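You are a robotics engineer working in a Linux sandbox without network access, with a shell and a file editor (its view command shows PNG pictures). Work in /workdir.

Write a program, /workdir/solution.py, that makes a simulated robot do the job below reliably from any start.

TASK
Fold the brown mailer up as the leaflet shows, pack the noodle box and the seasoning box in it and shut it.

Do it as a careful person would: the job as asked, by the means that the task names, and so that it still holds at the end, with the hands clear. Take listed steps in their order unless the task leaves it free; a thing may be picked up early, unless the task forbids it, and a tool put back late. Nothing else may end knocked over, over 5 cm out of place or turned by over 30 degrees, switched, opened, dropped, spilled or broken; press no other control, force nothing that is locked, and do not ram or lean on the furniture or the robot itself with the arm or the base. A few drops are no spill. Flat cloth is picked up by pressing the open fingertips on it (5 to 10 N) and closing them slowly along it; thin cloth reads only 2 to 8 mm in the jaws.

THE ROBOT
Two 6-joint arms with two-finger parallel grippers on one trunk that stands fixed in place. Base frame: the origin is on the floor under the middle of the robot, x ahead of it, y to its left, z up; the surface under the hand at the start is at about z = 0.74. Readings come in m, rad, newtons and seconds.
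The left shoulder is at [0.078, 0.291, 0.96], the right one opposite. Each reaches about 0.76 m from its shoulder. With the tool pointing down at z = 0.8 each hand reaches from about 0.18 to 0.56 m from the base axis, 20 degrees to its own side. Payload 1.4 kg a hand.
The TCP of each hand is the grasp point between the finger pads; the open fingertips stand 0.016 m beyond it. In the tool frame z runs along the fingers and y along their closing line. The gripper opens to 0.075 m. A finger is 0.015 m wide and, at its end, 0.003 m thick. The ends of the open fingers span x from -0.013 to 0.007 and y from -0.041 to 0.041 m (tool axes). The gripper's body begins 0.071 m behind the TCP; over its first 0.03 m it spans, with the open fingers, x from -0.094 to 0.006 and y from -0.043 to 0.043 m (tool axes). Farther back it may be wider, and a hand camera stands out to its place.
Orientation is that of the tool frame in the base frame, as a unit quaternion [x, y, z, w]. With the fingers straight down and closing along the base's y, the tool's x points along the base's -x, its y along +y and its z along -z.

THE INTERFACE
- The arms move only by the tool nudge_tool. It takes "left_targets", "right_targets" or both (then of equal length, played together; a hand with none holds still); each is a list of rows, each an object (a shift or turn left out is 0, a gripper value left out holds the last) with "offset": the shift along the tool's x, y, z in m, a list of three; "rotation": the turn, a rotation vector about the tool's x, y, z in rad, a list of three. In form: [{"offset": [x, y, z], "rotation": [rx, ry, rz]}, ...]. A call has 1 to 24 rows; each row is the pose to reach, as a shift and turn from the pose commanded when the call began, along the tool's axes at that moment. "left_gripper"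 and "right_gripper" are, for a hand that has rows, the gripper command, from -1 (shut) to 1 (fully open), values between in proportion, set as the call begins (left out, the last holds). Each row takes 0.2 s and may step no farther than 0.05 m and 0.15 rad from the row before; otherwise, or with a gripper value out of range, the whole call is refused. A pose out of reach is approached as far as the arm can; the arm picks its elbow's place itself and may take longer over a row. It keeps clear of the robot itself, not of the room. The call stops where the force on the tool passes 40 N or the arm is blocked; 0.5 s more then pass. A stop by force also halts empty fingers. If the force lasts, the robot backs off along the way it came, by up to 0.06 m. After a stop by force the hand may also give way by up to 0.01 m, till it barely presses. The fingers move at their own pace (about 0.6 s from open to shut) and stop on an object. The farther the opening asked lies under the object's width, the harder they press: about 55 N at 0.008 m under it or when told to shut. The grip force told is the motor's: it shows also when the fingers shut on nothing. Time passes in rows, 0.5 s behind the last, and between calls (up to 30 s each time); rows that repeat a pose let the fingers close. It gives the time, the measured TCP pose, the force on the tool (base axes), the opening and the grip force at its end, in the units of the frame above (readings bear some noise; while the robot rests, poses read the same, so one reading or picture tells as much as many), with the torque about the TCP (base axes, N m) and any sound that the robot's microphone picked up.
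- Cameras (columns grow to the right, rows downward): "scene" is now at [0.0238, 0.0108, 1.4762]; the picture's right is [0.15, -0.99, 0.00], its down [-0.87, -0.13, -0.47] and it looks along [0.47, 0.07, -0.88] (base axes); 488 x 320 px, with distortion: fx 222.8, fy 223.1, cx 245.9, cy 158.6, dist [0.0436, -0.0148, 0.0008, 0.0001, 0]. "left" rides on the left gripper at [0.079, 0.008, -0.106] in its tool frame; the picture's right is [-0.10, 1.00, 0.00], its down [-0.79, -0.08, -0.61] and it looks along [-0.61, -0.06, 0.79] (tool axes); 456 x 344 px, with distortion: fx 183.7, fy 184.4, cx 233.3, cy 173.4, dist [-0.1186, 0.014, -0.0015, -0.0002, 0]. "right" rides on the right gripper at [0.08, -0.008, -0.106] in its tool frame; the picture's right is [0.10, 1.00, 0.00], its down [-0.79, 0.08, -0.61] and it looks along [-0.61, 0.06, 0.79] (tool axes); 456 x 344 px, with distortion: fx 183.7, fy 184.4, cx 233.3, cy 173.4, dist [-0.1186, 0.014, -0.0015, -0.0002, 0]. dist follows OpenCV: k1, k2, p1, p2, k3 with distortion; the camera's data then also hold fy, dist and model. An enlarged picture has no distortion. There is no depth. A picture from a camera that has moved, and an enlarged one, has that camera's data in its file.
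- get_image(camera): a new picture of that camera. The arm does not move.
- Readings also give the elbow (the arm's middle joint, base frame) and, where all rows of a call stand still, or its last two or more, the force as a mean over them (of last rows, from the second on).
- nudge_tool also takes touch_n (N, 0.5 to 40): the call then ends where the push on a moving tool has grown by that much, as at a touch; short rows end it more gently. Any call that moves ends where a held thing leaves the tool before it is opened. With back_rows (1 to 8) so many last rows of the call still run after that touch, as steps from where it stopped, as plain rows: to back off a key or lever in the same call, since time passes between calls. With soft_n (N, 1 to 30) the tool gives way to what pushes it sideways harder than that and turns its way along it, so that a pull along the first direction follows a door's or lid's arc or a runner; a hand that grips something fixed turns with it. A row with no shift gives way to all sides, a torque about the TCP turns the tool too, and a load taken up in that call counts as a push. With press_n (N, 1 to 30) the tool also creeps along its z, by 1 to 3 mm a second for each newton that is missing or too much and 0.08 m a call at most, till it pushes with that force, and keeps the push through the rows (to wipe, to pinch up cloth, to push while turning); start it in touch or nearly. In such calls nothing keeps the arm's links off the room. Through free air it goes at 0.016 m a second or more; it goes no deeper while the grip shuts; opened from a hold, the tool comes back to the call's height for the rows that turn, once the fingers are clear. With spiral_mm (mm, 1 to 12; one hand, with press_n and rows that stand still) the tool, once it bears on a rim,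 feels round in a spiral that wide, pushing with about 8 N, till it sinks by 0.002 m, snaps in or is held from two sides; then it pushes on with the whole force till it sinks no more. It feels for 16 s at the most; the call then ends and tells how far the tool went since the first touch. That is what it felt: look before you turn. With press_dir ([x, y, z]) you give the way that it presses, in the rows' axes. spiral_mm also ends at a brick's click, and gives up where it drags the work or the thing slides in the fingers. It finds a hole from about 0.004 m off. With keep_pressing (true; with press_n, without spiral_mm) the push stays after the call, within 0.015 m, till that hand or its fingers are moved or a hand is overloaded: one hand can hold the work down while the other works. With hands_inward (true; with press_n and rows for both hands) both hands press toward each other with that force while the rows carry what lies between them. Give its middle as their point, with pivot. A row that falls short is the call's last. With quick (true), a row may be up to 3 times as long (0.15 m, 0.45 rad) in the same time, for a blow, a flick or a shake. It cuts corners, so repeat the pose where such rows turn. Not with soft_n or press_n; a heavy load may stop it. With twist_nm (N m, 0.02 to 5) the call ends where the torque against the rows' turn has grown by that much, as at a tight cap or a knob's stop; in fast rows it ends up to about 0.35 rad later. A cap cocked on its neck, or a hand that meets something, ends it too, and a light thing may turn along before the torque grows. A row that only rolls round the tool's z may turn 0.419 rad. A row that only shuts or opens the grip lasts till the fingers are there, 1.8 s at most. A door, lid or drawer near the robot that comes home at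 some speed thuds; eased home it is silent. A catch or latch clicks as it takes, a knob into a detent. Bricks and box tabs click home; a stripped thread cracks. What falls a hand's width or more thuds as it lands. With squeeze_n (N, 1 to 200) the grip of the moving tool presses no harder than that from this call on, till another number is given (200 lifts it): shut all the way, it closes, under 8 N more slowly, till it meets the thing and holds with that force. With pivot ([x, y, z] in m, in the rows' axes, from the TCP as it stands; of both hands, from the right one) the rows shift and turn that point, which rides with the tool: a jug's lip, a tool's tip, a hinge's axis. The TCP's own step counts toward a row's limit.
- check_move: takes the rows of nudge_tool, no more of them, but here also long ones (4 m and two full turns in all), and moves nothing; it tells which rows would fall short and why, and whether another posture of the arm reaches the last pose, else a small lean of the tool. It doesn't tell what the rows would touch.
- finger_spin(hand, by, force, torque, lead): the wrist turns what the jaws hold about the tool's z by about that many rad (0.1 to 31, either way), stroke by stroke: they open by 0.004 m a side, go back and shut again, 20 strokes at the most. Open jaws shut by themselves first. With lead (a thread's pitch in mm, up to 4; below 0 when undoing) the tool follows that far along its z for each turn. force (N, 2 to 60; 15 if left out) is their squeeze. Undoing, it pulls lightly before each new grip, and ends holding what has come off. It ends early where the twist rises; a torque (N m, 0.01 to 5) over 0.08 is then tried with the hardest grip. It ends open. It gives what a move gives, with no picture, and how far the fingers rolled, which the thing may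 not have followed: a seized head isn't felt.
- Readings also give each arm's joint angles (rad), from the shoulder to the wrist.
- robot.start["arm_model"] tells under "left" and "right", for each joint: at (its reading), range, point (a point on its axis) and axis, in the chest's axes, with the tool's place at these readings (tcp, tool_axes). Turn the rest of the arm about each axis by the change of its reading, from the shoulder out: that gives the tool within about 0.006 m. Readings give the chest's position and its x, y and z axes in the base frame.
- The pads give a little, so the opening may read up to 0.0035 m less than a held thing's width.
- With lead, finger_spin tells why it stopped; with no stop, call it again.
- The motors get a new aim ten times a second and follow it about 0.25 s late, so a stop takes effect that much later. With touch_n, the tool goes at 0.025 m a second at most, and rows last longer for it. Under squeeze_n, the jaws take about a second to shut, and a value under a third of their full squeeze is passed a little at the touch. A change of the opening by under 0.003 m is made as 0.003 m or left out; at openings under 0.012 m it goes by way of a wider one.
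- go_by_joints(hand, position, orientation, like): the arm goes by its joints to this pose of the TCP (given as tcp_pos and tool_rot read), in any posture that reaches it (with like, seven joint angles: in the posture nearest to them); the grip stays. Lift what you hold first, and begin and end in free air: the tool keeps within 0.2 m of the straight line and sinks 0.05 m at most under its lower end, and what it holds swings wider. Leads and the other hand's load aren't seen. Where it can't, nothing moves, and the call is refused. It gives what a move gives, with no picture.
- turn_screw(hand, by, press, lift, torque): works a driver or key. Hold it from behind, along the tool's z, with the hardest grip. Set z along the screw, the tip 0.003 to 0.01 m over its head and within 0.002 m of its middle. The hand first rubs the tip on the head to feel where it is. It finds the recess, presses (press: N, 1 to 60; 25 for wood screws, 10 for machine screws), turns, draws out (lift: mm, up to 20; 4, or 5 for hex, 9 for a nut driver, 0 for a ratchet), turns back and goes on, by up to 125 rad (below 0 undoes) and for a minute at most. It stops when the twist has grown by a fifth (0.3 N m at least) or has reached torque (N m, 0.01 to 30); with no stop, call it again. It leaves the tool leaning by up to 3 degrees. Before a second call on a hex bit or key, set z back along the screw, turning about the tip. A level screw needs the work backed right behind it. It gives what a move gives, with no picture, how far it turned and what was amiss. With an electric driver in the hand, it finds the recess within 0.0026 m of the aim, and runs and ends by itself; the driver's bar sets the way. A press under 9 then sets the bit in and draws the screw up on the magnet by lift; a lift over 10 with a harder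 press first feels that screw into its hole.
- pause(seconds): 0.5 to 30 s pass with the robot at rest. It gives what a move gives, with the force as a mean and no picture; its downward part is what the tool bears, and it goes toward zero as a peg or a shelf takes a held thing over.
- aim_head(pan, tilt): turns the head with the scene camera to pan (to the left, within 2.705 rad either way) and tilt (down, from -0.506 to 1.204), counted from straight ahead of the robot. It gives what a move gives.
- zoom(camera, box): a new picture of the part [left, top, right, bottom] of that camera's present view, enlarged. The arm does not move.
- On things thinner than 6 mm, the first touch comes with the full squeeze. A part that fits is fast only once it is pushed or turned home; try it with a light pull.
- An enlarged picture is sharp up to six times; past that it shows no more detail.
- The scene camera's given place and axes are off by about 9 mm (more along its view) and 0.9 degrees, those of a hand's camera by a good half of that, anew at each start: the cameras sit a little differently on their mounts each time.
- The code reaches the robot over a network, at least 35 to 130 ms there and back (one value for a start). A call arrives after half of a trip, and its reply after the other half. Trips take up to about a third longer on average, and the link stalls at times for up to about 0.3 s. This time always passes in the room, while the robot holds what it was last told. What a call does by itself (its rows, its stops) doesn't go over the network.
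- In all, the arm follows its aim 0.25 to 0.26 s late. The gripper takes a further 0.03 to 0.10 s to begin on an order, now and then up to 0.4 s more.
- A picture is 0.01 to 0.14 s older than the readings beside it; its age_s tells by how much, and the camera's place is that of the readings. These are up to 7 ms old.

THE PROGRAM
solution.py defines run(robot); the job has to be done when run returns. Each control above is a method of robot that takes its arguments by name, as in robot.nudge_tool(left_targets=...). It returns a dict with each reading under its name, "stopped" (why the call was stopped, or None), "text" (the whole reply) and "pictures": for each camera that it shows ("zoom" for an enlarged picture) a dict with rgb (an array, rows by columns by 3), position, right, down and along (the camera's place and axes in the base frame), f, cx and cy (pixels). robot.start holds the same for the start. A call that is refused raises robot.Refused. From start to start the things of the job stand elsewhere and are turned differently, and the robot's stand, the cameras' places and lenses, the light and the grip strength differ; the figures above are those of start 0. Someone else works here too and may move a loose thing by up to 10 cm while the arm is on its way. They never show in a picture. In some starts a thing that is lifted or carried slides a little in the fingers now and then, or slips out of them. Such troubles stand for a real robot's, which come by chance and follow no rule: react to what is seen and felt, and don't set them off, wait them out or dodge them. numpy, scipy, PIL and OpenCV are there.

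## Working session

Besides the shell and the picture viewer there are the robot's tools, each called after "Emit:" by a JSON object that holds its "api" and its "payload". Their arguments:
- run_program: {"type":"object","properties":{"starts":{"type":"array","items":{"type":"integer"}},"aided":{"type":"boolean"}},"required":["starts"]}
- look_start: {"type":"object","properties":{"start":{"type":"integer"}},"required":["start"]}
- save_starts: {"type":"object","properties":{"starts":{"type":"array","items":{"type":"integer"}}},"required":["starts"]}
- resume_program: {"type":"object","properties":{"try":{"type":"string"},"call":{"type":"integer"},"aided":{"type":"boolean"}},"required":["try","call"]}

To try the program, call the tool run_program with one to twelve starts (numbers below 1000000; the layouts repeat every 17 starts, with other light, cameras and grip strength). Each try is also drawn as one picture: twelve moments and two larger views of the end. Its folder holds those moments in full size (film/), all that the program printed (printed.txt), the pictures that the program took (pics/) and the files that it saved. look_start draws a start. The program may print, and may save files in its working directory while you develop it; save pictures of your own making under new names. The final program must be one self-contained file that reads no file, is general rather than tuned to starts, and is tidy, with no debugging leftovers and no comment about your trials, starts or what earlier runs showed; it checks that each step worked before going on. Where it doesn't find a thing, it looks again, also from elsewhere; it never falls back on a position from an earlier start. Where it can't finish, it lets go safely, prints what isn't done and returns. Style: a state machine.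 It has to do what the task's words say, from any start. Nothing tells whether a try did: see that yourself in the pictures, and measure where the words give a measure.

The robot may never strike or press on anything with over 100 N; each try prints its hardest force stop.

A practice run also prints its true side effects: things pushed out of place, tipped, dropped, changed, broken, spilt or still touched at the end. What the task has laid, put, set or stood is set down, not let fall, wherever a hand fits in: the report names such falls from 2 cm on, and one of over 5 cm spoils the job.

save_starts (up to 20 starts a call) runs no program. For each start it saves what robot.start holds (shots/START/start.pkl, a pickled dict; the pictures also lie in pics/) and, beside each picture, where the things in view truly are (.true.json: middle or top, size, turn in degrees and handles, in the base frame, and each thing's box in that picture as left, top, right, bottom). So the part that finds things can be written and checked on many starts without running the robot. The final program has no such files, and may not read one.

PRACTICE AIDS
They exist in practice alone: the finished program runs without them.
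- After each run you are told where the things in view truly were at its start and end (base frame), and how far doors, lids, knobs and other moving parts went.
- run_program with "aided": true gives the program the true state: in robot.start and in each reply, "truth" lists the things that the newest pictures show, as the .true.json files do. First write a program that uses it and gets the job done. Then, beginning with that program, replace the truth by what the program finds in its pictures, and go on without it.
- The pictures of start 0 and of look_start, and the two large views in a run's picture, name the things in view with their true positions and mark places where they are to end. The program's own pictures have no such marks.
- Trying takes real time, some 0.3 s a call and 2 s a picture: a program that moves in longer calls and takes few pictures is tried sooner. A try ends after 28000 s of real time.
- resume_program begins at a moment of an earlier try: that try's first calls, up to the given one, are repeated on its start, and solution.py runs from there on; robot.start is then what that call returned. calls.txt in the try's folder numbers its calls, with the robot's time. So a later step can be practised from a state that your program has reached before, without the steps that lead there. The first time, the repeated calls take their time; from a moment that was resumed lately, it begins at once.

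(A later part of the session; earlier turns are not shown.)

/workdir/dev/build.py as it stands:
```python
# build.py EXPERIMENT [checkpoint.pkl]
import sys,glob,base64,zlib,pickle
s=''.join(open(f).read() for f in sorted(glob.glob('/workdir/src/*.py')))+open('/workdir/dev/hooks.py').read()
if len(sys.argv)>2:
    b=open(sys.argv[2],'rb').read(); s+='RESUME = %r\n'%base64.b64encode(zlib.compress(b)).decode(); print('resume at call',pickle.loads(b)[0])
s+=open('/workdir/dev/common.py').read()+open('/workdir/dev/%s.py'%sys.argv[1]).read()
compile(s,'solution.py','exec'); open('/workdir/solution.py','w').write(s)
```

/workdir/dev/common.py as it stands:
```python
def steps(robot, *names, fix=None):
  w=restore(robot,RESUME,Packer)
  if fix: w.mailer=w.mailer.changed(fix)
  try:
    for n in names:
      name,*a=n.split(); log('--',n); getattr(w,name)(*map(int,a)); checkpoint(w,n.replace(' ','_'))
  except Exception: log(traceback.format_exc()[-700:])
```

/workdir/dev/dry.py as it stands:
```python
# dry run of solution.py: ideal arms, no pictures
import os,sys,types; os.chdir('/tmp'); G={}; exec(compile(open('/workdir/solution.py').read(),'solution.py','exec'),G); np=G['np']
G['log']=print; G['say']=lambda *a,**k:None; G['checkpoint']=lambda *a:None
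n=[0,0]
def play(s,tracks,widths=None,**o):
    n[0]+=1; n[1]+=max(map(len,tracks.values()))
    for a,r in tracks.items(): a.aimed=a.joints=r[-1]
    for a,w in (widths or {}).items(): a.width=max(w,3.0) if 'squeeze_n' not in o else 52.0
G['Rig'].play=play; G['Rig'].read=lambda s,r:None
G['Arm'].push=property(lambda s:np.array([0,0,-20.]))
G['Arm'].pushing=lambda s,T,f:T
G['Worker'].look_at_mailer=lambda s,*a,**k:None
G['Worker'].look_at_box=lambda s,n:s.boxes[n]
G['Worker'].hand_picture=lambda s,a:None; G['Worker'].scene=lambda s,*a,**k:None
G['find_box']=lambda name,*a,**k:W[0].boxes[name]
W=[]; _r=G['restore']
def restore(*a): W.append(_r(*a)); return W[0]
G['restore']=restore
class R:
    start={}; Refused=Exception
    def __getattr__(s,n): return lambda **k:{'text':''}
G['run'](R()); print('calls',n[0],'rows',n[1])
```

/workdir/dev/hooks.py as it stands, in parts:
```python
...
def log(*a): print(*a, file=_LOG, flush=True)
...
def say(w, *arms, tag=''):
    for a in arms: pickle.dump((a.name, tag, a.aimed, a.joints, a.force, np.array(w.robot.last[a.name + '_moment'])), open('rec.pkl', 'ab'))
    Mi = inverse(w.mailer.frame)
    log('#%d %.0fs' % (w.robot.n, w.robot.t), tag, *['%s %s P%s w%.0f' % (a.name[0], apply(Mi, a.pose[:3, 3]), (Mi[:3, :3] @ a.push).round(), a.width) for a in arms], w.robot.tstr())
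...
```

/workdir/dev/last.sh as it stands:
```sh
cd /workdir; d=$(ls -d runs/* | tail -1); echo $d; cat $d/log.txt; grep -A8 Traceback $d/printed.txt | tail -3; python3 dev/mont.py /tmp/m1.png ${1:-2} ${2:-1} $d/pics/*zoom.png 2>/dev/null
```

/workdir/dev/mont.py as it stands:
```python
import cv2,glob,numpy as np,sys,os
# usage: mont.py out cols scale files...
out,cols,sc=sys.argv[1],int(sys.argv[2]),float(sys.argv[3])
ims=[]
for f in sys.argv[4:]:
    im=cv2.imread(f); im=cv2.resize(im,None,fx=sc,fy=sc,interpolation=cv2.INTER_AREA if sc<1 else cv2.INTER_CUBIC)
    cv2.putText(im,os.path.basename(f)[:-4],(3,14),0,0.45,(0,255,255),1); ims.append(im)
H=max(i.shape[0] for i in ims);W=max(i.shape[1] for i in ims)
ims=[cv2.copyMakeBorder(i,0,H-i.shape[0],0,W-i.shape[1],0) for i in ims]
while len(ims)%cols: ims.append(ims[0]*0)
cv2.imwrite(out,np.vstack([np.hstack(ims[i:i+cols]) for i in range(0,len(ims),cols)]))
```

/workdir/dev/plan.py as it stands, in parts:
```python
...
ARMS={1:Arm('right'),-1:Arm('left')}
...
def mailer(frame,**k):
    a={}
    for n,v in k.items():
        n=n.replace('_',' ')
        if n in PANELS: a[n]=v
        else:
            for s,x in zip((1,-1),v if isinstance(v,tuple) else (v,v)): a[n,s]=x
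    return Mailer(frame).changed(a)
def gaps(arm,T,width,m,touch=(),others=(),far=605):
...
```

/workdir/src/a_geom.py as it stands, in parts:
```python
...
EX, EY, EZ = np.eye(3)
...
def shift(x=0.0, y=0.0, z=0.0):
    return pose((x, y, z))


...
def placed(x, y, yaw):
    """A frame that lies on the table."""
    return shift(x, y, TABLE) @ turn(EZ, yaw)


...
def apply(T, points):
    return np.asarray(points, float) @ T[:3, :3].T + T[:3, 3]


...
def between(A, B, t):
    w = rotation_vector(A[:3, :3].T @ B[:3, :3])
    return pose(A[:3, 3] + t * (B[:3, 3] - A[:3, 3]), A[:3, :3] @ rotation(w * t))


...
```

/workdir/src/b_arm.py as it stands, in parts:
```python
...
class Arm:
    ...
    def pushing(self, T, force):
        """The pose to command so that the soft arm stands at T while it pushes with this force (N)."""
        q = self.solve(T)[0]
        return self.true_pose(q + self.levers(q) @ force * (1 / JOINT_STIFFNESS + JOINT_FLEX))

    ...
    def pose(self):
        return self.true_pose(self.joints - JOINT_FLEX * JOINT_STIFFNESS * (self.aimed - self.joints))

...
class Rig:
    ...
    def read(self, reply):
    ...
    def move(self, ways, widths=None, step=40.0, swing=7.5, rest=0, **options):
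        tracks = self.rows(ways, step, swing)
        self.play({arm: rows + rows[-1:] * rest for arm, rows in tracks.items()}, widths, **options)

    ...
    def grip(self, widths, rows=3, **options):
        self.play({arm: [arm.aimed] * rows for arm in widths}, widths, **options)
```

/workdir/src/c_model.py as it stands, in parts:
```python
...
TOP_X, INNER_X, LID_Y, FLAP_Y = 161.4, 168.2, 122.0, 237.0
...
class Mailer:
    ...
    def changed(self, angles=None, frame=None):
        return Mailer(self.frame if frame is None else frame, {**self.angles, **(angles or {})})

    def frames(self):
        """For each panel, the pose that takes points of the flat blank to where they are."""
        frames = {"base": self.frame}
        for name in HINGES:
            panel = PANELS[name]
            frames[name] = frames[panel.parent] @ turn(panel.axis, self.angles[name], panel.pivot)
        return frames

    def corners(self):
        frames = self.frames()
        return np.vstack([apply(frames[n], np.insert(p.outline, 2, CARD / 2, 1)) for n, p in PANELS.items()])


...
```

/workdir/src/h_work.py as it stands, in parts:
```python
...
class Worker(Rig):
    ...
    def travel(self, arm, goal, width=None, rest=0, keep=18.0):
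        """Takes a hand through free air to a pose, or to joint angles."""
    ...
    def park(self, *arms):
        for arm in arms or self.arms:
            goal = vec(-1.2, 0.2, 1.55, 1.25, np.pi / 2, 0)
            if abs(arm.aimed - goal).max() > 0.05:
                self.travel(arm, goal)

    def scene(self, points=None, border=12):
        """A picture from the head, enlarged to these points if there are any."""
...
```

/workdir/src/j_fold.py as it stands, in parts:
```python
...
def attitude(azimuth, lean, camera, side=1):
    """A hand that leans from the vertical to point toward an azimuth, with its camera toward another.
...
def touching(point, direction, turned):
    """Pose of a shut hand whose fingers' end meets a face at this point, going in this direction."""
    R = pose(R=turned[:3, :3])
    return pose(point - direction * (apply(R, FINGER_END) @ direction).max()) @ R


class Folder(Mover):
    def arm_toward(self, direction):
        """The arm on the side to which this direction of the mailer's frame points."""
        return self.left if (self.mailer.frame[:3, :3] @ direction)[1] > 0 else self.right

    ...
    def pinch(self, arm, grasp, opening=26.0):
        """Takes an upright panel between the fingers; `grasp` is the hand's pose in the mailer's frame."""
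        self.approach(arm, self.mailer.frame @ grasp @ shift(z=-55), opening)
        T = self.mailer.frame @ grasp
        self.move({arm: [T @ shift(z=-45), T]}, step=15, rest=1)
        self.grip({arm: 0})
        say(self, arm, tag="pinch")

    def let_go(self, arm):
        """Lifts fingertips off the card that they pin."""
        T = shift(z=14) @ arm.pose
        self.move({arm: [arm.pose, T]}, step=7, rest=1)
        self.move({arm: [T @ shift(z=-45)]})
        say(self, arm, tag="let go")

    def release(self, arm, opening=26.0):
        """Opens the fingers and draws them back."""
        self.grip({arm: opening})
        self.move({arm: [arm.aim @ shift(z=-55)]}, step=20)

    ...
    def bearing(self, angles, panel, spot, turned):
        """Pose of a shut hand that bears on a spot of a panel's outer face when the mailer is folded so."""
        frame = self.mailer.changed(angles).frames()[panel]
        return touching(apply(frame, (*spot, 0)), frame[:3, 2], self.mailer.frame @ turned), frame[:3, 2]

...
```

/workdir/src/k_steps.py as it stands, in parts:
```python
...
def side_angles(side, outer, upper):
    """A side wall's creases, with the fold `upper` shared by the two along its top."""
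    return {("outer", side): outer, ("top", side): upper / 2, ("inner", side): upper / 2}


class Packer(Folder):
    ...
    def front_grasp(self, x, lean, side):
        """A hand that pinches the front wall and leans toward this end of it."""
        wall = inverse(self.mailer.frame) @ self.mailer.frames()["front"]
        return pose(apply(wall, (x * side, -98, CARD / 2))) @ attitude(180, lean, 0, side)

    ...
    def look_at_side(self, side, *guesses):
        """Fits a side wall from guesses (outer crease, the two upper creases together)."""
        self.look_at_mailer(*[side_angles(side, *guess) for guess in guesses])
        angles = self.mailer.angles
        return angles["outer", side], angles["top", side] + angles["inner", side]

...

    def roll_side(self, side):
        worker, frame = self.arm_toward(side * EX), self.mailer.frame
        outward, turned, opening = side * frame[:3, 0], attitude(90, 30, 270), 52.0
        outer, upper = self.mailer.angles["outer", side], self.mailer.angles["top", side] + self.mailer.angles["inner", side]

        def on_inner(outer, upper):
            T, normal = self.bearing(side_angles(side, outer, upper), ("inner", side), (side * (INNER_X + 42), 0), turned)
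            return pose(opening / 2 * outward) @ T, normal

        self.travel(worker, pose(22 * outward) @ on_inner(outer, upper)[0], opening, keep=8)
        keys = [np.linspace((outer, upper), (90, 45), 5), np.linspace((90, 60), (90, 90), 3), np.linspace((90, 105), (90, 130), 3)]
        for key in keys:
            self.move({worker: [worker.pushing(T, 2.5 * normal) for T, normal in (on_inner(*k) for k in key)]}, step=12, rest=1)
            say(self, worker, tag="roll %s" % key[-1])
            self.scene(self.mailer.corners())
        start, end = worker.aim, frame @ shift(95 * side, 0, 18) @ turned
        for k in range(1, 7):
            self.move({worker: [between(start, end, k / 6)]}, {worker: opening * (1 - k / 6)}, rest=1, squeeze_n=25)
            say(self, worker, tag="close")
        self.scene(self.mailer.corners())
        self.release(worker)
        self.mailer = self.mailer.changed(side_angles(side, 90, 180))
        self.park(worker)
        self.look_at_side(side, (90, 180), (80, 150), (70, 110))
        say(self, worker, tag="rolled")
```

```bash
cd /workdir && bash dev/last.sh 4 0.75 | cut -c1-220
```

```text
runs/030_start0
-- lift_side 1
   look#240 0.95 n251 off[3. 1.] -0.5 
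#241 573s hold l [-38.  -12.3   3.7] P[  0.   0. -19.] w0 M[372, -9, 741] y-88.0 t0 B=73 F=79 Lbe=80 Lfe=86 Lw=1 Rbe=78 Rfe=87
#243 580s edge r [212.3  -5.9  -0.1] P[-10.   0.  -7.] w30 M[372, -9, 741] y-88.0 t0 B=73 F=79 Lbe=80 Lfe=86 Rbe=78 Rfe=87
#244 583s peeled r [187.1  -5.9  50.2] P[-8.  1. -2.] w30 M[372, -9, 741] y-88.0 t0 B=73 F=79 Lbe=80 Lfe=86 Rbe=78 Rfe=87 Ri=41 Rt=14
   look#247 0.98 n284 off[3. 1.] -0.6 Ro=1/0 Rt=6/0 Ri=6/16
== checkpoint lift_side_1 call 247 t 588 M[372, -9, 741] y-88.0 t0 B=73 F=79 Lbe=80 Lfe=86 Lw=1 Rbe=78 Rfe=87
-- raise_side 1
#250 595s beside 12.0 r [239.2  -7.2  12.7] P[0. 2. 1.] w0 M[372, -9, 741] y-88.0 t0 B=73 F=79 Lbe=80 Lfe=86 Rfe=87 Ri=16
#251 596s under r [210.4  -9.8   5. ] P[-1.  2.  1.] w0 M[372, -9, 741] y-88.0 t0 B=73 F=79 Lbe=80 Lfe=86 Rbe=78 Rfe=87 Ri=17 Rt=2
#252 599s raised r [133.5  -7.4  37. ] P[-4.  1.  1.] w0 M[374, -7, 741] y-87.0 t0 B=73 F=79 Lbe=80 Lfe=86 Rbe=78 Rfe=87 Ri=16 Ro=46 Rt=2
#253 602s bend ('outer', 1) 96 short 0.3 r [96.1 -7.9 51.1] P[-1.  0.  1.] w0 M[374, -7, 741] y-87.0 t0 B=73 F=79 Lbe=80 Lfe=86 Rbe=90 Rfe=90 Ri=16 Ro=90 Rt=2
#254 608s held r [95.9 -8.  51.3] P[-1.  0.  1.] w0 M[374, -7, 741] y-87.0 t0 B=73 F=79 Lbe=80 Lfe=86 Rbe=90 Rfe=90 Ri=16 Ro=90 Rt=2
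   look#258 0.97 n279 off[2. 1.] -0.5 Ro=49/50 Rt=10/2 Ri=10/16
== checkpoint raise_side_1 call 258 t 615 M[374, -7, 741] y-87.0 t0 B=73 F=79 Lbe=80 Lfe=86 Lw=1 Rbe=79 Rfe=87 Ro=50
-- roll_side 1
#260 622s roll [90. 45.] r [ 94.5   2.1 105.2] P[-1. -3.  3.] w52 M[374, -7, 741] y-87.0 t0 B=73 F=79 Lbe=80 Lfe=86 Rbe=92 Rfe=93 Ri=31 Ro=91 Rt=10
#262 624s roll [90. 90.] r [79.7 -0.4 75.2] P[-0. -1.  1.] w52 M[374, -7, 741] y-87.0 t0 B=73 F=79 Lbe=80 Lfe=86 Rbe=93 Rfe=94 Ri=69 Ro=91 Rt=18
#264 625s roll [ 90. 130.] r [86.1 -3.1 45.1] P[ 1.  1. -4.] w52 M[374, -7, 741] y-87.0 t0 B=73 F=79 Lbe=80 Lfe=86 Rbe=89 Rfe=89 Ri=113 Ro=90 Rt=16
#266 626s close r [82.7  0.3 42.8] P[ 1.  3. -7.] w43 M[374, -7, 741] y-87.0 t0 B=73 F=79 Lbe=80 Lfe=86 Rbe=90 Rfe=90 Ri=116 Ro=90 Rt=15
#267 628s close r [82.3  1.  41.1] P[  1.   4. -11.] w36 M[374, -7, 741] y-87.0 t0 B=73 F=79 Lbe=80 Lfe=86 Rbe=90 Rfe=90 Ri=116 Ro=90 Rt=18
#268 628s close r [83.3  0.9 39.8] P[  0.   8. -20.] w34 M[374, -7, 741] y-87.0 t0 B=74 F=79 Lbe=80 Lfe=86 Rbe=90 Rfe=90 Ri=116 Ro=90 Rt=21
#269 630s close r [85.1  0.1 36.8] P[ -1.  11. -25.] w33 M[374, -7, 741] y-87.0 t0 B=74 F=79 Lbe=80 Lfe=86 Rbe=89 Rfe=90 Ri=115 Ro=90 Rt=24
#270 632s close r [86.3  0.1 32.9] P[ -1.  11. -25.] w32 M[374, -7, 741] y-87.0 t0 B=74 F=79 Lbe=80 Lfe=86 Rbe=89 Rfe=89 Ri=114 Ro=90 Rt=28
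#271 633s close r [86.3  1.2 30.3] P[ -2.  13. -31.] w31 M[374, -7, 741] y-87.0 t0 B=75 F=79 Lbe=80 Lfe=86 Rbe=89 Rfe=90 Ri=114 Ro=90 Rt=30
   !! #274 stopped in row 3 (right hand): the held thing left the tool; the commanded pose is now the measured one
lease(worker)
    ~~~~~~~~~~~~^^^^^^^^
  File "solution.py", line 1365, in release
    self.move({arm: [arm.aim @ shift(z=-55)]}, step=20)
    ~~~~~~~~~^^^^^^^^^^^^^^^^^^^^^^^^^^^^^^^^^^^^^^^^^^
  File "solution.py", line 301, in move
    self.play({arm: rows + rows[-1:] * rest for arm, rows in tracks.items()}, widths, **options)
    ~~~~~~~~~^^^^^^^^^^^^^^^^^^^^^^^^^^^^^^^^^^^^^^^^^^^^^^^^^^^^^^^^^^^^^^^^^^^^^^^^^^^^^^^^^^^
  File "solution.py", line 279, in play
    raise Trouble("a move was cut short: %s" % (reply["stopped"] or "out of reach"))
<run_path>.Trouble: a move was cut short: stopped in row 3 (right hand): the held thing left the tool; the commanded pose is now the measured one
```

View /tmp/m1.png

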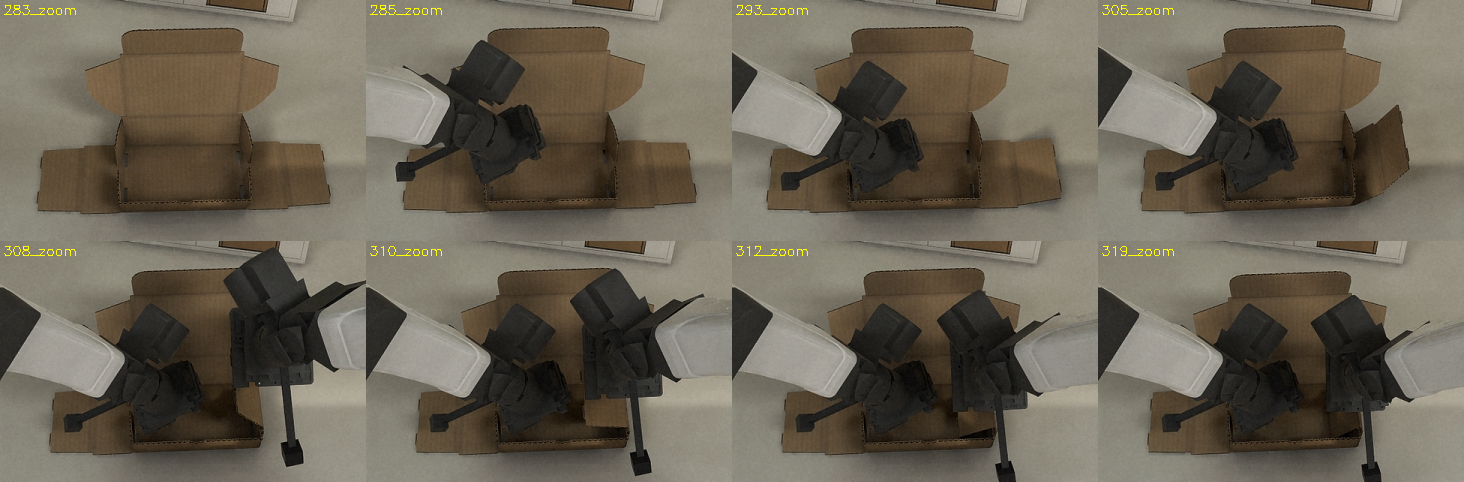

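```bash
cd /workdir && grep -E "^#|^--" runs/029_start0/log.txt | sed -e 's/M\[[^]]*\]//' | cut -c1-170 | sed -n 12,48p
```

```text
#144 299s hold r [ -5.1 -32.7   5. ] P[  1.   2. -17.] w0  y-3.0 t0 F=19 Lbe=1 Lfe=1
#146 304s beside 13.0 l [ -2.  306.   14.6] P[ 0. -1. -1.] w0  y-3.0 t0 F=19 Lfe=1 Lw=1 T=23
#147 305s under l [ -5.1 275.    6.7] P[ 1. -0.  1.] w0  y-3.0 t0 F=19 Lfe=1 Lw=1 T=23
#149 313s raise l [ -5.7 -34.8 192. ] P[ 1. -2. -2.] w0  y-3.0 t0 B=104 F=18 Lbe=1 Lfe=1 Lw=1 Lid=10 T=31
#154 328s bend back 145 short 4.0 l [-0.3 17.4 37.3] P[-0. -4. -9.] w0  y-3.0 t0 B=139 F=18 Lbe=-7 Lfe=1 Lw=1 Rbe=-7 T=25
#155 330s bend back 145 short 1.5 l [-0.6 15.8 35.4] P[  0.  -5. -10.] w0  y-3.0 t0 B=141 F=18 Lbe=-13 Lfe=1 Lw=1 Rbe=-13 T=25
#157 341s held l [-0.1 14.5 33.6] P[-0. -5. -9.] w0  y-3.0 t0 B=144 F=18 Lbe=-21 Lfe=1 Lw=1 Rbe=-21 T=25
#161 349s let go r [  0.6 -69.6  39.6] P[-2. -6.  4.] w0  y-3.0 t0 B=84 F=18 Lbe=-8 Lfe=1 Lw=1 Rbe=-8 T=25
-- fold_front
#168 368s hold l [-38.8  23.    4.6] P[  3.  -0. -19.] w0  y-3.0 t0 B=84 F=18 Lbe=-8 Lfe=1 Lw=1 Rbe=-8
#170 373s beside 12.0 r [  31.2 -138.    10.7] P[0. 1. 1.] w0  y-3.0 t0 B=84 F=18 Lbe=-8 Lfe=1 Lw=1 Rbe=-8
#171 375s under r [  29.4 -107.5    7.6] P[1. 1. 1.] w0  y-3.0 t0 B=84 F=19 Lbe=-8 Lfe=1 Lw=1 Rbe=-8
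#172 379s bend front 145 short 1.3 r [ 27.  -21.9  31.3] P[ 1.  2. -3.] w0  y2.0 t0 B=81 F=131 Lbe=-8 Lw=1 Rbe=-8
#173 380s bend front 145 short 0.6 r [ 26.7 -21.5  30.7] P[ 1.  2. -3.] w0  y2.0 t0 B=81 F=132 Lbe=-8 Lw=1 Rbe=-8
#174 390s held r [ 26.9 -21.1  30.3] P[ 1.  2. -3.] w0  y2.0 t0 B=81 F=133 Lbe=-8 Lw=1 Rbe=-8
#178 397s let go l [-60.8  18.   51. ] P[-4.  2.  7.] w0  y2.0 t0 B=81 F=79 Lbe=-8 Lw=1 T=25
-- face_front
#187 419s pinch l [-35.8 -64.8  42. ] P[ 1. -1. -3.] w3  y2.0 t0 B=80 F=89 Lbe=-8 Lw=1 T=25
#188 424s turned l [-77.   37.5  40.7] P[-1.  2.  4.] w3  y-89.0 t0 B=79 F=89 Lbe=-8 Lw=1 Rbe=-8
-- fold_ears 1
#196 442s pinch l [-60.9 -65.   40.3] P[-0. -0. -1.] w3  y-89.0 t0 B=78 F=89 Lbe=-8 Lw=1 T=24
#199 451s bend ('back ear', 1) 138 short -0.4 r [64.9 31.2 31.4] P[ 2. -1.  4.] w0  y-89.0 t0 B=74 F=89 Rbe=133
#200 462s held r [64.4 31.8 32.5] P[ 3. -2.  6.] w0  y-89.0 t0 B=74 F=89 Rbe=133
#206 473s bend ('front ear', 1) 138 short -3.4 r [ 66.9 -29.5  29.1] P[-1. -0. -2.] w0  y-88.0 t0 B=74 F=89 Lbe=-8 Rbe=79 Rfe=146
#207 484s held r [ 66.8 -30.   29. ] P[-1. -0. -1.] w0  y-88.0 t0 B=74 F=89 Lbe=-8 Rbe=79 Rfe=146
-- fold_ears -1
#219 508s pinch r [ 59.8 -64.   42.1] P[-0.  0. -2.] w3  y-88.0 t0 B=74 F=90 Rbe=78 Rfe=87 T=24
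#222 518s bend ('back ear', -1) 138 short -0.9 l [-65.   34.8  34.2] P[ 1.  2. -1.] w0  y-88.0 t0 B=73 F=89 Lbe=135 Lw=1 Rbe=78 Rfe=87
#223 528s held l [-65.   35.2  34.3] P[ 1.  2. -1.] w0  y-88.0 t0 B=72 F=89 Lbe=135 Lw=1 Rbe=78 Rfe=87
#229 539s bend ('front ear', -1) 138 short -2.8 l [-67.  -28.7  27.9] P[-0. -1. -0.] w0  y-89.0 t0 B=72 F=89 Lbe=80 Lfe=144 Lw=1 Rbe=78 Rfe=87
#230 550s held l [-66.9 -29.3  27.4] P[-1. -1.  0.] w0  y-89.0 t0 B=72 F=89 Lbe=80 Lfe=145 Lw=1 Rbe=78 Rfe=87
```

```bash
cd /workdir
cat > /tmp/p1.py <<'EOF'
exec(open('/workdir/dev/plan.py').read())
F=placed(378,0,-90)
res=[]
for az in (190,205,220,240):
  for lean in (35,50,65):
    for cam in (270,300,330,0):
      worst=np.full(5,99.)
      for s in (1,-1):
        for b in (66,80,96):
          m=mailer(F,back=b,front=84,flap=24,back_ear=80,front_ear=86,outer=50,inner=16)
          fr=m.frames()['wing',s]
          T=touching(apply(fr,(112*s,190,0)),fr[:3,2],F@attitude(az,lean,cam,s))
          worst=np.minimum(worst,gaps(ARMS[s],T,0,m,touch=[('wing',s)]))
      res.append((min(worst[0],worst[1],worst[2]+5,worst[3]),az,lean,cam,worst))
for r in sorted(res,key=lambda r:-r[0])[:6]: print(r[1:])
EOF
python3 /tmp/p1.py
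```

```text
(190, 35, 0, array([21.58,  7.46, -3.43, -3.85, 99.  ]))
(190, 50, 0, array([ 21.2 ,  18.18,  -3.73, -11.18,  99.  ]))
(190, 35, 330, array([ 14.07,  12.86,  -2.76, -27.38,  99.  ]))
(190, 65, 0, array([ 13.86,  19.53,  -3.93, -27.76,  99.  ]))
(220, 35, 0, array([-19.99,  -2.96,  -1.75, -36.48,  99.  ]))
(205, 35, 0, array([ -4.31,   3.02,  -2.49, -36.66,  99.  ]))
```

```bash
cd /workdir && cat > /tmp/p1.py <<'EOF'
exec(open('/workdir/dev/plan.py').read())
F=placed(378,0,-90)
res=[]
for az in (165,175,185):
  for lean in (35,50,65,80):
    for cam in (300,330,0,30):
      worst=np.full(5,99.)
      for s in (1,-1):
        for b in (66,80,96):
          m=mailer(F,back=b,front=84,flap=24,back_ear=80,front_ear=86,outer=50,inner=16)
          fr=m.frames()['wing',s]
          T=touching(apply(fr,(125*s,190,0)),fr[:3,2],F@attitude(az,lean,cam,s))
          worst=np.minimum(worst,gaps(ARMS[s],T,0,m,touch=[('wing',s)]))
      res.append((min(worst[0],worst[1],worst[2]*3+25,worst[3]),az,lean,cam,worst))
for r in sorted(res,key=lambda r:-r[0])[:6]: print(r[1:])
EOF
python3 /tmp/p1.py
```

```text
(165, 65, 300, array([27.69, 20.57, -1.75, 19.53, 99.  ]))
(175, 35, 0, array([39.74, 20.86, -1.98, 24.31, 99.  ]))
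(175, 65, 0, array([24.48, 25.77, -2.38, 35.78, 99.  ]))
(165, 65, 0, array([29.93, 21.27, -2.42, 40.06, 99.  ]))
(165, 35, 330, array([46.31, 20.25, -2.48, 18.97, 99.  ]))
(165, 50, 0, array([41.41, 30.84, -2.48, 40.36, 99.  ]))
```

```bash
cd /workdir && python3 - <<'EOF'
s=open('src/k_steps.py').read()
i=s.index('    def roll_side(self, side):')
s=s[:i]+'''    def right_back(self, side):
        """Brings the back wall upright again, by a push on a wing of the lid."""
        worker, turned = self.arm_toward(side * EX), attitude(172, 55, 0, side)
        start = self.mailer.angles["back"] - 9
        way = [self.bearing({"back": a}, ("wing", side), (125 * side, 190), turned)[0] for a in np.linspace(start, 93, 6)]
        self.travel(worker, way[0] @ shift(z=-50), 0, keep=10)
        self.move({worker: way}, step=15, rest=2)
        say(self, worker, tag="upright")
        self.move({worker: way[-2:1:-1] + [way[2] @ shift(z=-60)]}, step=12)
        say(self, worker, tag="left")
        self.mailer = self.mailer.changed({"back": 84})

    def swap_holder(self, side):
        holder = self.arm_toward(-side * EX)
        self.let_go(holder)
        self.pinch(holder, self.front_grasp(62, 30, -side))
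        self.mailer = self.mailer.changed({"front": 89})

    def roll_side(self, side):
        worker, frame = self.arm_toward(side * EX), self.mailer.frame
        outward, turned, opening = side * frame[:3, 0], attitude(90, 30, 270), 52.0
        outer, upper = self.mailer.angles["outer", side], self.mailer.angles["top", side] + self.mailer.angles["inner", side]

        def on_inner(outer, upper, depth, force):
            T, normal = self.bearing(side_angles(side, outer, upper), ("inner", side), (side * (INNER_X + depth), 0), turned)
            return worker.pushing(pose(opening / 2 * outward) @ T, force * normal)

        self.travel(worker, pose(22 * outward) @ on_inner(outer, upper, 15, 0), opening, keep=8)
        keys = [np.linspace((outer, upper, 15, 0), (90, 35, 15, 4), 5), np.linspace((90, 50, 15, 7), (90, 80, 15, 8), 3),
                np.linspace((90, 95, 15, 8), (90, 110, 15, 8), 2),
                [(90, 80, 17, 2), (90, 55, 25, 0), (90, 55, 42, 0), (90, 75, 42, 2), (90, 90, 42, 3)],
                np.linspace((90, 105, 42, 3), (90, 130, 42, 3), 3)]
        for key in keys:
            self.move({worker: [on_inner(*k) for k in key]}, step=12, rest=1)
            say(self, worker, tag="roll %s" % (key[-1],))
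        start, end = worker.aim, frame @ shift(95 * side, 0, 18) @ turned
        for k in range(1, 7):
            self.move({worker: [between(start, end, k / 6)]}, {worker: opening * (1 - k / 6)}, rest=1, squeeze_n=25)
            say(self, worker, tag="close")
        self.scene(self.mailer.corners())
        self.release(worker, worker.width + 20)
        self.mailer = self.mailer.changed(side_angles(side, 90, 180))
        self.park(worker)
        self.look_at_side(side, (90, 180), (80, 150), (70, 110))
        say(self, worker, tag="rolled")
'''
open('src/k_steps.py','w').write(s)
EOF
cat > dev/x6.py <<'EOF'
def run(robot): steps(robot,'right_back 1','swap_holder 1','roll_side 1')
EOF
python3 dev/build.py x6 runs/030_start0/ck_raise_side_1.pkl && python3 dev/dry.py
```

```text
resume at call 258
-- right_back 1
-- swap_holder 1
-- roll_side 1
calls 23 rows 160
```

Emit:
{"api": "resume_program", "payload": {"try": "030_start0", "call": 258, "aided": true}}

```text
start 0: the program ran to its end; ended at 654 s after 15 calls; force stops 1, the hardest at 42 N; side effects: kit box front is still touched; kit box right inner is still touched; picture: runs/031_start0/film.png
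truly, at the start (base frame, m): brown mailer middle [0.408, -0.043, 0.741], turned -27.0 degrees; noodle box middle [0.5, 0.472, 0.751], turned 47.0 degrees; brown mailer inside top [0.41, -0.039, 0.743], turned -27.0 degrees; seasoning box middle [0.326, -0.277, 0.749], turned 115.0 degrees; brown mailer front wall middle [0.367, -0.123, 0.741], turned to 0.0 degrees (shut 90.0, open 0.0); brown mailer left front ear middle [0.26, -0.066, 0.741], turned to -0.0 degrees (shut 90.0, open 0.0); brown mailer left outer wall middle [0.293, 0.017, 0.741], turned to -0.0 degrees (shut 90.0, open 0.0); brown mailer left back ear middle [0.342, 0.092, 0.741], turned to 0.0 degrees (shut 90.0, open 0.0); brown mailer left lid wing middle [0.393, 0.168, 0.741], turned to 0.0 degrees (shut 90.0, open 0.0); brown mailer left wall top middle [0.262, 0.033, 0.741], turned to -0.0 degrees (shut 90.0, open 0.0); brown mailer left inner wall middle [0.231, 0.049, 0.741], turned to -0.0 degrees (shut 90.0, open 0.0); brown mailer right front ear middle [0.475, -0.178, 0.741], turned to -0.0 degrees (shut 90.0, open 0.0); brown mailer back wall middle [0.45, 0.038, 0.741], turned to -0.0 degrees (shut 90.0, open 0.0); brown mailer right outer wall middle [0.524, -0.103, 0.741], turned to -0.0 degrees (shut 90.0, open 0.0); brown mailer lid middle [0.491, 0.117, 0.741], turned to -0.0 degrees (shut 90.0, open 0.0); brown mailer right wall top middle [0.554, -0.119, 0.741], turned to 0.0 degrees (shut 90.0, open 0.0)
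truly, at the end (base frame, m): brown mailer middle [0.368, -0.008, 0.742], turned -87.0 degrees; noodle box middle [0.464, 0.47, 0.751], turned 1.0 degrees; brown mailer inside top [0.372, -0.008, 0.743], turned -87.0 degrees; seasoning box middle [0.32, -0.453, 0.749], turned 180.0 degrees; brown mailer right inner wall middle [0.372, -0.08, 0.799], turned to 63.8 degrees (shut 90.0, open 0.0); brown mailer right wall top middle [0.373, -0.111, 0.807], turned to 52.1 degrees (shut 90.0, open 0.0); brown mailer right outer wall middle [0.373, -0.11, 0.773], turned to 82.9 degrees (shut 90.0, open 0.0); brown mailer left front ear middle [0.331, 0.087, 0.772], turned to 85.9 degrees (shut 90.0, open 0.0); brown mailer right front ear middle [0.339, -0.105, 0.772], turned to 89.0 degrees (shut 90.0, open 0.0); brown mailer right back ear middle [0.411, -0.102, 0.776], turned to 87.8 degrees (shut 90.0, open 0.0); brown mailer front wall middle [0.309, -0.011, 0.773], turned to 89.3 degrees (shut 90.0, open 0.0); brown mailer right lid wing middle [0.453, -0.115, 0.861], turned to 1.4 degrees (shut 90.0, open 0.0); brown mailer left outer wall middle [0.363, 0.122, 0.742], turned to 0.1 degrees (shut 90.0, open 0.0); brown mailer left back ear middle [0.403, 0.093, 0.776], turned to 79.7 degrees (shut 90.0, open 0.0); brown mailer back wall middle [0.433, -0.005, 0.773], turned to 79.7 degrees (shut 90.0, open 0.0); brown mailer left wall top middle [0.361, 0.157, 0.742], turned to -0.1 degrees (shut 90.0, open 0.0)
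truly, parts that move: brown mailer front wall turns from 90 (shut) to 0 (open) degrees: 0 at the start, 0 to 89.6 on the way, 89.3 at the end; brown mailer left front ear turns from 90 (shut) to 0 (open) degrees: -0 at the start, -0 to 86 on the way, 85.9 at the end; brown mailer left outer wall turns from 90 (shut) to 0 (open) degrees: -0 at the start, -0 to 0.1 on the way, 0.1 at the end; brown mailer left back ear turns from 90 (shut) to 0 (open) degrees: 0 at the start, 0 to 79.9 on the way, 79.7 at the end; brown mailer left lid wing turns from 90 (shut) to 0 (open) degrees: 0 at the start, 0 to 1.1 on the way, 1 at the end; brown mailer left wall top turns from 90 (shut) to 0 (open) degrees: -0 at the start, -0.1 to -0 on the way, -0.1 at the end; brown mailer left inner wall turns from 90 (shut) to 0 (open) degrees: -0 at the start, -0 to -0 on the way, -0 at the end; brown mailer right front ear turns from 90 (shut) to 0 (open) degrees: -0 at the start, -0 to 90.1 on the way, 89 at the end
```

```bash
cd /workdir && bash dev/last.sh 4 0.75 | sed -e 's/ L[bf]e=[0-9-]*//g' -e 's/ t0 / /' | cut -c1-200
```

```text
runs/031_start0
-- right_back 1
#260 623s upright r [125.2  62.7 132.3] P[ 0. -1.  0.] w0 M[374, -7, 741] y-87.0 B=89 F=79 Rbe=85 Ri=16 Rw=12 Ro=47 Rt=2
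#261 626s left r [173.3  95.3 156. ] P[ 4. -2.  6.] w0 M[374, -7, 741] y-88.0 B=84 F=79 Lw=1 Rfe=87 Ri=16 Rw=2
== checkpoint right_back_1 call 261 t 626 M[374, -7, 741] y-88.0 B=84 F=79 Lw=1 Rfe=87 Ri=16 Rw=2
-- swap_holder 1
#263 629s let go l [-54.3 -13.6  56.8] P[-2. -3.  7.] w0 M[374, -7, 741] y-88.0 B=84 F=79 Lw=1 Ri=16 Rw=2 Rt=2
   look#265 0.95 n248 off[2. 1.] 0.5 T=20/24 Rt=9/2 Ri=10/16
#267 636s pinch l [-59.5 -64.9  41.1] P[-2. -0.  2.] w3 M[368, -8, 742] y-88.0 B=82 F=90 Lw=1 Ri=16 Rw=1 Rt=2
== checkpoint swap_holder_1 call 267 t 636 M[368, -8, 742] y-88.0 B=82 F=90 Lw=1 Ri=16 Rw=1 Rt=2
-- roll_side 1
#269 647s roll [90. 35. 15.  4.] r [113.9   1.4  87.3] P[-2. -2.  1.] w52 M[368, -8, 741] y-87.0 F=89 Rbe=90 Rfe=90 Ri=26 Rw=1 Ro=90 Rt=9
#270 648s roll [90. 80. 15.  8.] r [102.8   2.1  76.5] P[ 0. -3. -0.] w52 M[368, -8, 742] y-87.0 F=89 Rbe=91 Rfe=90 Ri=41 Rw=1 Ro=90 Rt=33
#271 650s roll [ 90. 110.  15.   8.] r [106.2   2.5  67.4] P[ 2. -4.  0.] w52 M[368, -8, 742] y-87.0 B=80 F=89 Rbe=88 Rfe=89 Ri=40 Rw=1 Ro=84 Rt=66
#272 653s roll (90, 90, 42, 3) r [77.5 -2.5 73.6] P[ 0.  1. -3.] w52 M[368, -8, 742] y-87.0 B=80 F=90 Rbe=88 Rfe=89 Ri=33 Rw=1 Ro=85 Rt=59
   !! #273 stopped in row 4 (right hand): the force on the tool passed its limit at 42 N (the readings are from after the stop); the commanded pose is now the measured one
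  self.move({worker: [on_inner(*k) for k in key]}, step=12, rest=1)
    ~~~~~~~~~^^^^^^^^^^^^^^^^^^^^^^^^^^^^^^^^^^^^^^^^^^^^^^^^^^^^^^^^
  File "solution.py", line 301, in move
    self.play({arm: rows + rows[-1:] * rest for arm, rows in tracks.items()}, widths, **options)
    ~~~~~~~~~^^^^^^^^^^^^^^^^^^^^^^^^^^^^^^^^^^^^^^^^^^^^^^^^^^^^^^^^^^^^^^^^^^^^^^^^^^^^^^^^^^^
  File "solution.py", line 279, in play
    raise Trouble("a move was cut short: %s" % (reply["stopped"] or "out of reach"))
<run_path>.Trouble: a move was cut short: stopped in row 4 (right hand): the force on the tool passed its limit at 42 N (the readings are from after the stop); the commanded pose is now the measured o
```

```bash
cd /workdir && python3 - <<'EOF'
s=open('src/k_steps.py').read()
s=s.replace("attitude(90, 30, 270), 52.0","attitude(90, 30, 270), 70.0")
s=s.replace("""        for k in range(1, 7):
            self.move({worker: [between(start, end, k / 6)]}, {worker: opening * (1 - k / 6)}, rest=1, squeeze_n=25)
            say(self, worker, tag="close")
""","""        for upper, width in ((130, 58), (130, 46), (140, 36), (152, 26), (165, 16), (180, 6), (180, 0)):
            opening = width
            T = on_inner(90, upper, 42, 2) if width > 10 else end
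            self.move({worker: [T]}, {worker: width}, rest=1, squeeze_n=25)
            say(self, worker, tag="close")
""")
open('src/k_steps.py','w').write(s)
EOF
cat > dev/x6.py <<'EOF'
def run(robot): steps(robot,'roll_side 1')
EOF
cat > dev/l.sh <<'EOF'
cd /workdir; d=$(ls -d runs/* | tail -1); echo $d; grep -v -E '^ *(~|\^|self\.|File|raise|Traceback|name,)' $d/log.txt | sed -e 's/ t0 / /' -e 's/the commanded pose is now the measured one//' -e 's/(the readings are from after the stop);//' -e "s/ \(${1:-zz}\)=[0-9-]*//g" -e 's/  */ /g' -e 's/\[ /[/g' -e 's/\. / /g' -e 's/\.\]/]/g' | cut -c1-210
EOF
python3 dev/build.py x6 runs/031_start0/ck_right_back_1.pkl && python3 dev/dry.py
```

```text
resume at call 261
-- roll_side 1
calls 16 rows 96
```

Emit:
{"api": "resume_program", "payload": {"try": "031_start0", "call": 261, "aided": true}}

```text
start 0: the program ran to its end; ended at 659 s after 18 calls; force stops 0; side effects: kit box is still touched; picture: runs/032_start0/film.png
truly, at the start (base frame, m): brown mailer middle [0.408, -0.043, 0.741], turned -27.0 degrees; noodle box middle [0.5, 0.472, 0.751], turned 47.0 degrees; brown mailer inside top [0.41, -0.039, 0.743], turned -27.0 degrees; seasoning box middle [0.326, -0.277, 0.749], turned 115.0 degrees; brown mailer front wall middle [0.367, -0.123, 0.741], turned to 0.0 degrees (shut 90.0, open 0.0); brown mailer left front ear middle [0.26, -0.066, 0.741], turned to -0.0 degrees (shut 90.0, open 0.0); brown mailer left outer wall middle [0.293, 0.017, 0.741], turned to -0.0 degrees (shut 90.0, open 0.0); brown mailer left back ear middle [0.342, 0.092, 0.741], turned to 0.0 degrees (shut 90.0, open 0.0); brown mailer left lid wing middle [0.393, 0.168, 0.741], turned to 0.0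 degrees (shut 90.0, open 0.0); brown mailer left wall top middle [0.262, 0.033, 0.741], turned to -0.0 degrees (shut 90.0, open 0.0); brown mailer left inner wall middle [0.231, 0.049, 0.741], turned to -0.0 degrees (shut 90.0, open 0.0); brown mailer right front ear middle [0.475, -0.178, 0.741], turned to -0.0 degrees (shut 90.0, open 0.0); brown mailer back wall middle [0.45, 0.038, 0.741], turned to -0.0 degrees (shut 90.0, open 0.0); brown mailer right outer wall middle [0.524, -0.103, 0.741], turned to -0.0 degrees (shut 90.0, open 0.0); brown mailer lid middle [0.491, 0.117, 0.741], turned to -0.0 degrees (shut 90.0, open 0.0); brown mailer right wall top middle [0.554, -0.119, 0.741], turned to 0.0 degrees (shut 90.0, open 0.0)
truly, at the end (base frame, m): brown mailer middle [0.374, -0.007, 0.741], turned -88.0 degrees; brown mailer inside top [0.378, -0.007, 0.743], turned -88.0 degrees; seasoning box middle [0.32, -0.453, 0.749], turned 180.0 degrees; brown mailer left front ear middle [0.331, 0.088, 0.776], turned to 85.9 degrees (shut 90.0, open 0.0); brown mailer front wall middle [0.309, -0.01, 0.772], turned to 79.1 degrees (shut 90.0, open 0.0); brown mailer left back ear middle [0.408, 0.094, 0.775], turned to 79.7 degrees (shut 90.0, open 0.0); brown mailer left outer wall middle [0.369, 0.123, 0.742], turned to 0.1 degrees (shut 90.0, open 0.0); brown mailer back wall middle [0.437, -0.005, 0.773], turned to 81.7 degrees (shut 90.0, open 0.0); brown mailer left wall top middle [0.367, 0.157, 0.742], turned to -0.1 degrees (shut 90.0, open 0.0); brown mailer lid middle [0.449, -0.004, 0.861], turned to 0.9 degrees (shut 90.0, open 0.0); brown mailer right front ear middle [0.339, -0.105, 0.776], turned to 87.1 degrees (shut 90.0, open 0.0); brown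 mailer left lid wing middle [0.445, 0.106, 0.862], turned to 1.0 degrees (shut 90.0, open 0.0); brown mailer left inner wall middle [0.366, 0.192, 0.742], turned to -0.0 degrees (shut 90.0, open 0.0); brown mailer right back ear middle [0.416, -0.105, 0.775], turned to 80.4 degrees (shut 90.0, open 0.0); brown mailer right outer wall middle [0.379, -0.125, 0.766], turned to 51.6 degrees (shut 90.0, open 0.0); brown mailer right inner wall middle [0.379, -0.119, 0.814], turned to 63.5 degrees (shut 90.0, open 0.0)
truly, parts that move: brown mailer front wall turns from 90 (shut) to 0 (open) degrees: 0 at the start, 0 to 81.5 on the way, 79.1 at the end; brown mailer left front ear turns from 90 (shut) to 0 (open) degrees: -0 at the start, -0 to 85.9 on the way, 85.9 at the end; brown mailer left outer wall turns from 90 (shut) to 0 (open) degrees: -0 at the start, -0 to 0.1 on the way, 0.1 at the end; brown mailer left back ear turns from 90 (shut) to 0 (open) degrees: 0 at the start, 0 to 79.8 on the way, 79.7 at the end; brown mailer left lid wing turns from 90 (shut) to 0 (open) degrees: 0 at the start, 0 to 1 on the way, 1 at the end; brown mailer left wall top turns from 90 (shut) to 0 (open) degrees: -0 at the start, -0.1 to -0 on the way, -0.1 at the end; brown mailer left inner wall turns from 90 (shut) to 0 (open) degrees: -0 at the start, -0 to -0 on the way, -0 at the end; brown mailer right front ear turns from 90 (shut) to 0 (open) degrees: -0 at the start, -0 to 97.3 on the way, 87.1 at the end
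```

```bash
cd /workdir && bash dev/l.sh 'L[bf]e\|[LR]w'
```

```text
runs/032_start0
-- roll_side 1
#263 636s roll [90 35 15 4] r [122.9 1 86.6] P[-2 -1 1] w70 M[374, -7, 741] y-88.0 B=81 F=79 Rbe=90 Rfe=90 Ri=26 Ro=90 Rt=9
#264 638s roll [90 80 15 8] r [110.7 1.1 76.1] P[1 -4 1] w70 M[374, -7, 741] y-88.0 B=81 F=79 Rbe=100 Rfe=97 Ri=42 Ro=92 Rt=31
#265 639s roll [90 110 15 8] r [114.4 1.4 67.6] P[2 -3 -3] w70 M[374, -7, 741] y-88.0 B=81 F=79 Rbe=89 Rfe=88 Ri=40 Ro=86 Rt=64
#266 642s roll (90, 90, 42, 3) r [85.4 -2.9 74.1] P[0 2 -5] w70 M[374, -7, 741] y-88.0 B=81 F=79 Rbe=89 Rfe=89 Ri=33 Ro=87 Rt=56
#267 644s roll [90 130 42 3] r [92 -2.6 44.4] P[2 1 -4] w70 M[374, -7, 741] y-88.0 B=81 F=79 Rbe=89 Rfe=89 Ri=62 Ro=87 Rt=65
#268 645s close r [85.1 -0.8 44.3] P[2 -1 2] w58 M[374, -7, 741] y-88.0 B=81 F=79 Rbe=89 Rfe=89 Ri=62 Ro=87 Rt=64
#269 646s close r [78.6 0.1 44.8] P[2 -1 0] w46 M[374, -7, 741] y-88.0 B=81 F=79 Rbe=89 Rfe=89 Ri=63 Ro=87 Rt=64
#270 647s close r [81.4 0.1 40 ] P[0 1 -5] w36 M[374, -7, 741] y-88.0 B=81 F=79 Rbe=91 Rfe=93 Ri=76 Ro=90 Rt=62
#271 648s close r [86.7 1.7 34.2] P[-1 1 -6] w27 M[374, -7, 741] y-88.0 B=81 F=80 Rbe=94 Rfe=94 Ri=96 Ro=91 Rt=57
#272 649s close r [91.8 1.6 30.6] P[-2 4 -11] w18 M[374, -7, 741] y-88.0 B=81 F=80 Rbe=92 Rfe=92 Ri=109 Ro=91 Rt=57
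#273 650s close r [95.1 3.3 25.4] P[-2 6 -17] w11 M[374, -7, 741] y-87.0 B=82 F=80 Rbe=90 Rfe=90 Ri=116 Ro=90 Rt=60
#274 651s close r [96.3 3.9 25.1] P[-2 5 -15] w8 M[374, -7, 741] y-87.0 B=82 F=81 Rbe=90 Rfe=90 Ri=120 Ro=90 Rt=60
 look#279 0.98 n264 off[3 1] 0.4 Lid=-2/1 T=20/24 Ro=50/52 Rt=47/36 Ri=52/64
#279 659s rolled r [582 -220.6 226.6] P[-2 -0 2] w28 M[374, -7, 741] y-88.0 B=82 F=79 Rbe=80 Rfe=87 Ri=64 Ro=52
== checkpoint roll_side_1 call 279 t 659 M[374, -7, 741] y-88.0 B=82 F=79 Rbe=80 Rfe=87 Ri=64 Ro=52
```

```bash
cd /workdir && python3 - <<'EOF'
s=open('src/k_steps.py').read()
i=s.index('        for upper, width in ((130, 58)')
s=s[:i]+'''        for upper, width in ((130, 58), (130, 46), (140, 36), (152, 26)):
            opening = width
            self.move({worker: [on_inner(90, upper, 42, 2)]}, {worker: width}, rest=1, squeeze_n=25)
        say(self, worker, tag="close")
        self.mailer = self.mailer.changed(side_angles(side, 90, 152))

    def free_holder(self, side):
        self.let_go(self.arm_toward(-side * EX))

    def pinch_front(self, side):
        holder = self.arm_toward(-side * EX)
        self.mailer = self.mailer.changed({"front": 88})
        grasp = self.mailer.frame @ self.front_grasp(62, 30, -side)
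        self.travel(holder, grasp @ shift(z=-55), 36, keep=10)
        self.move({holder: [grasp @ shift(z=-45), grasp]}, step=15, rest=1)
        self.grip({holder: 0})
        say(self, holder, tag="pinch")

    def home_side(self, side):
        worker, frame = self.arm_toward(side * EX), self.mailer.frame
        for x, z, width in ((89, 27, 17), (93, 23, 11), (95, 19, 6), (95, 15, 0), (95, 11, 0)):
            self.move({worker: [frame @ shift(x * side, 0, z) @ attitude(90, 30, 270)]}, {worker: width}, rest=1, squeeze_n=25)
            say(self, worker, tag="close")
        self.move({worker: [worker.pose]})
        self.release(worker, worker.width + 20)
        self.mailer = self.mailer.changed(side_angles(side, 90, 180))
        self.park(worker)
        self.look_at_side(side, (90, 180), (50, 100))
        say(self, worker, tag="rolled")
'''
open('src/k_steps.py','w').write(s)
EOF
cat > dev/x6.py <<'EOF'
def run(robot): steps(robot,'roll_side 1','free_holder 1','right_back -1','pinch_front 1','home_side 1')
EOF
python3 dev/build.py x6 runs/031_start0/ck_right_back_1.pkl && python3 dev/dry.py
```

```text
resume at call 261
-- roll_side 1
-- free_holder 1
-- right_back -1
-- pinch_front 1
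-- home_side 1
calls 27 rows 159
```

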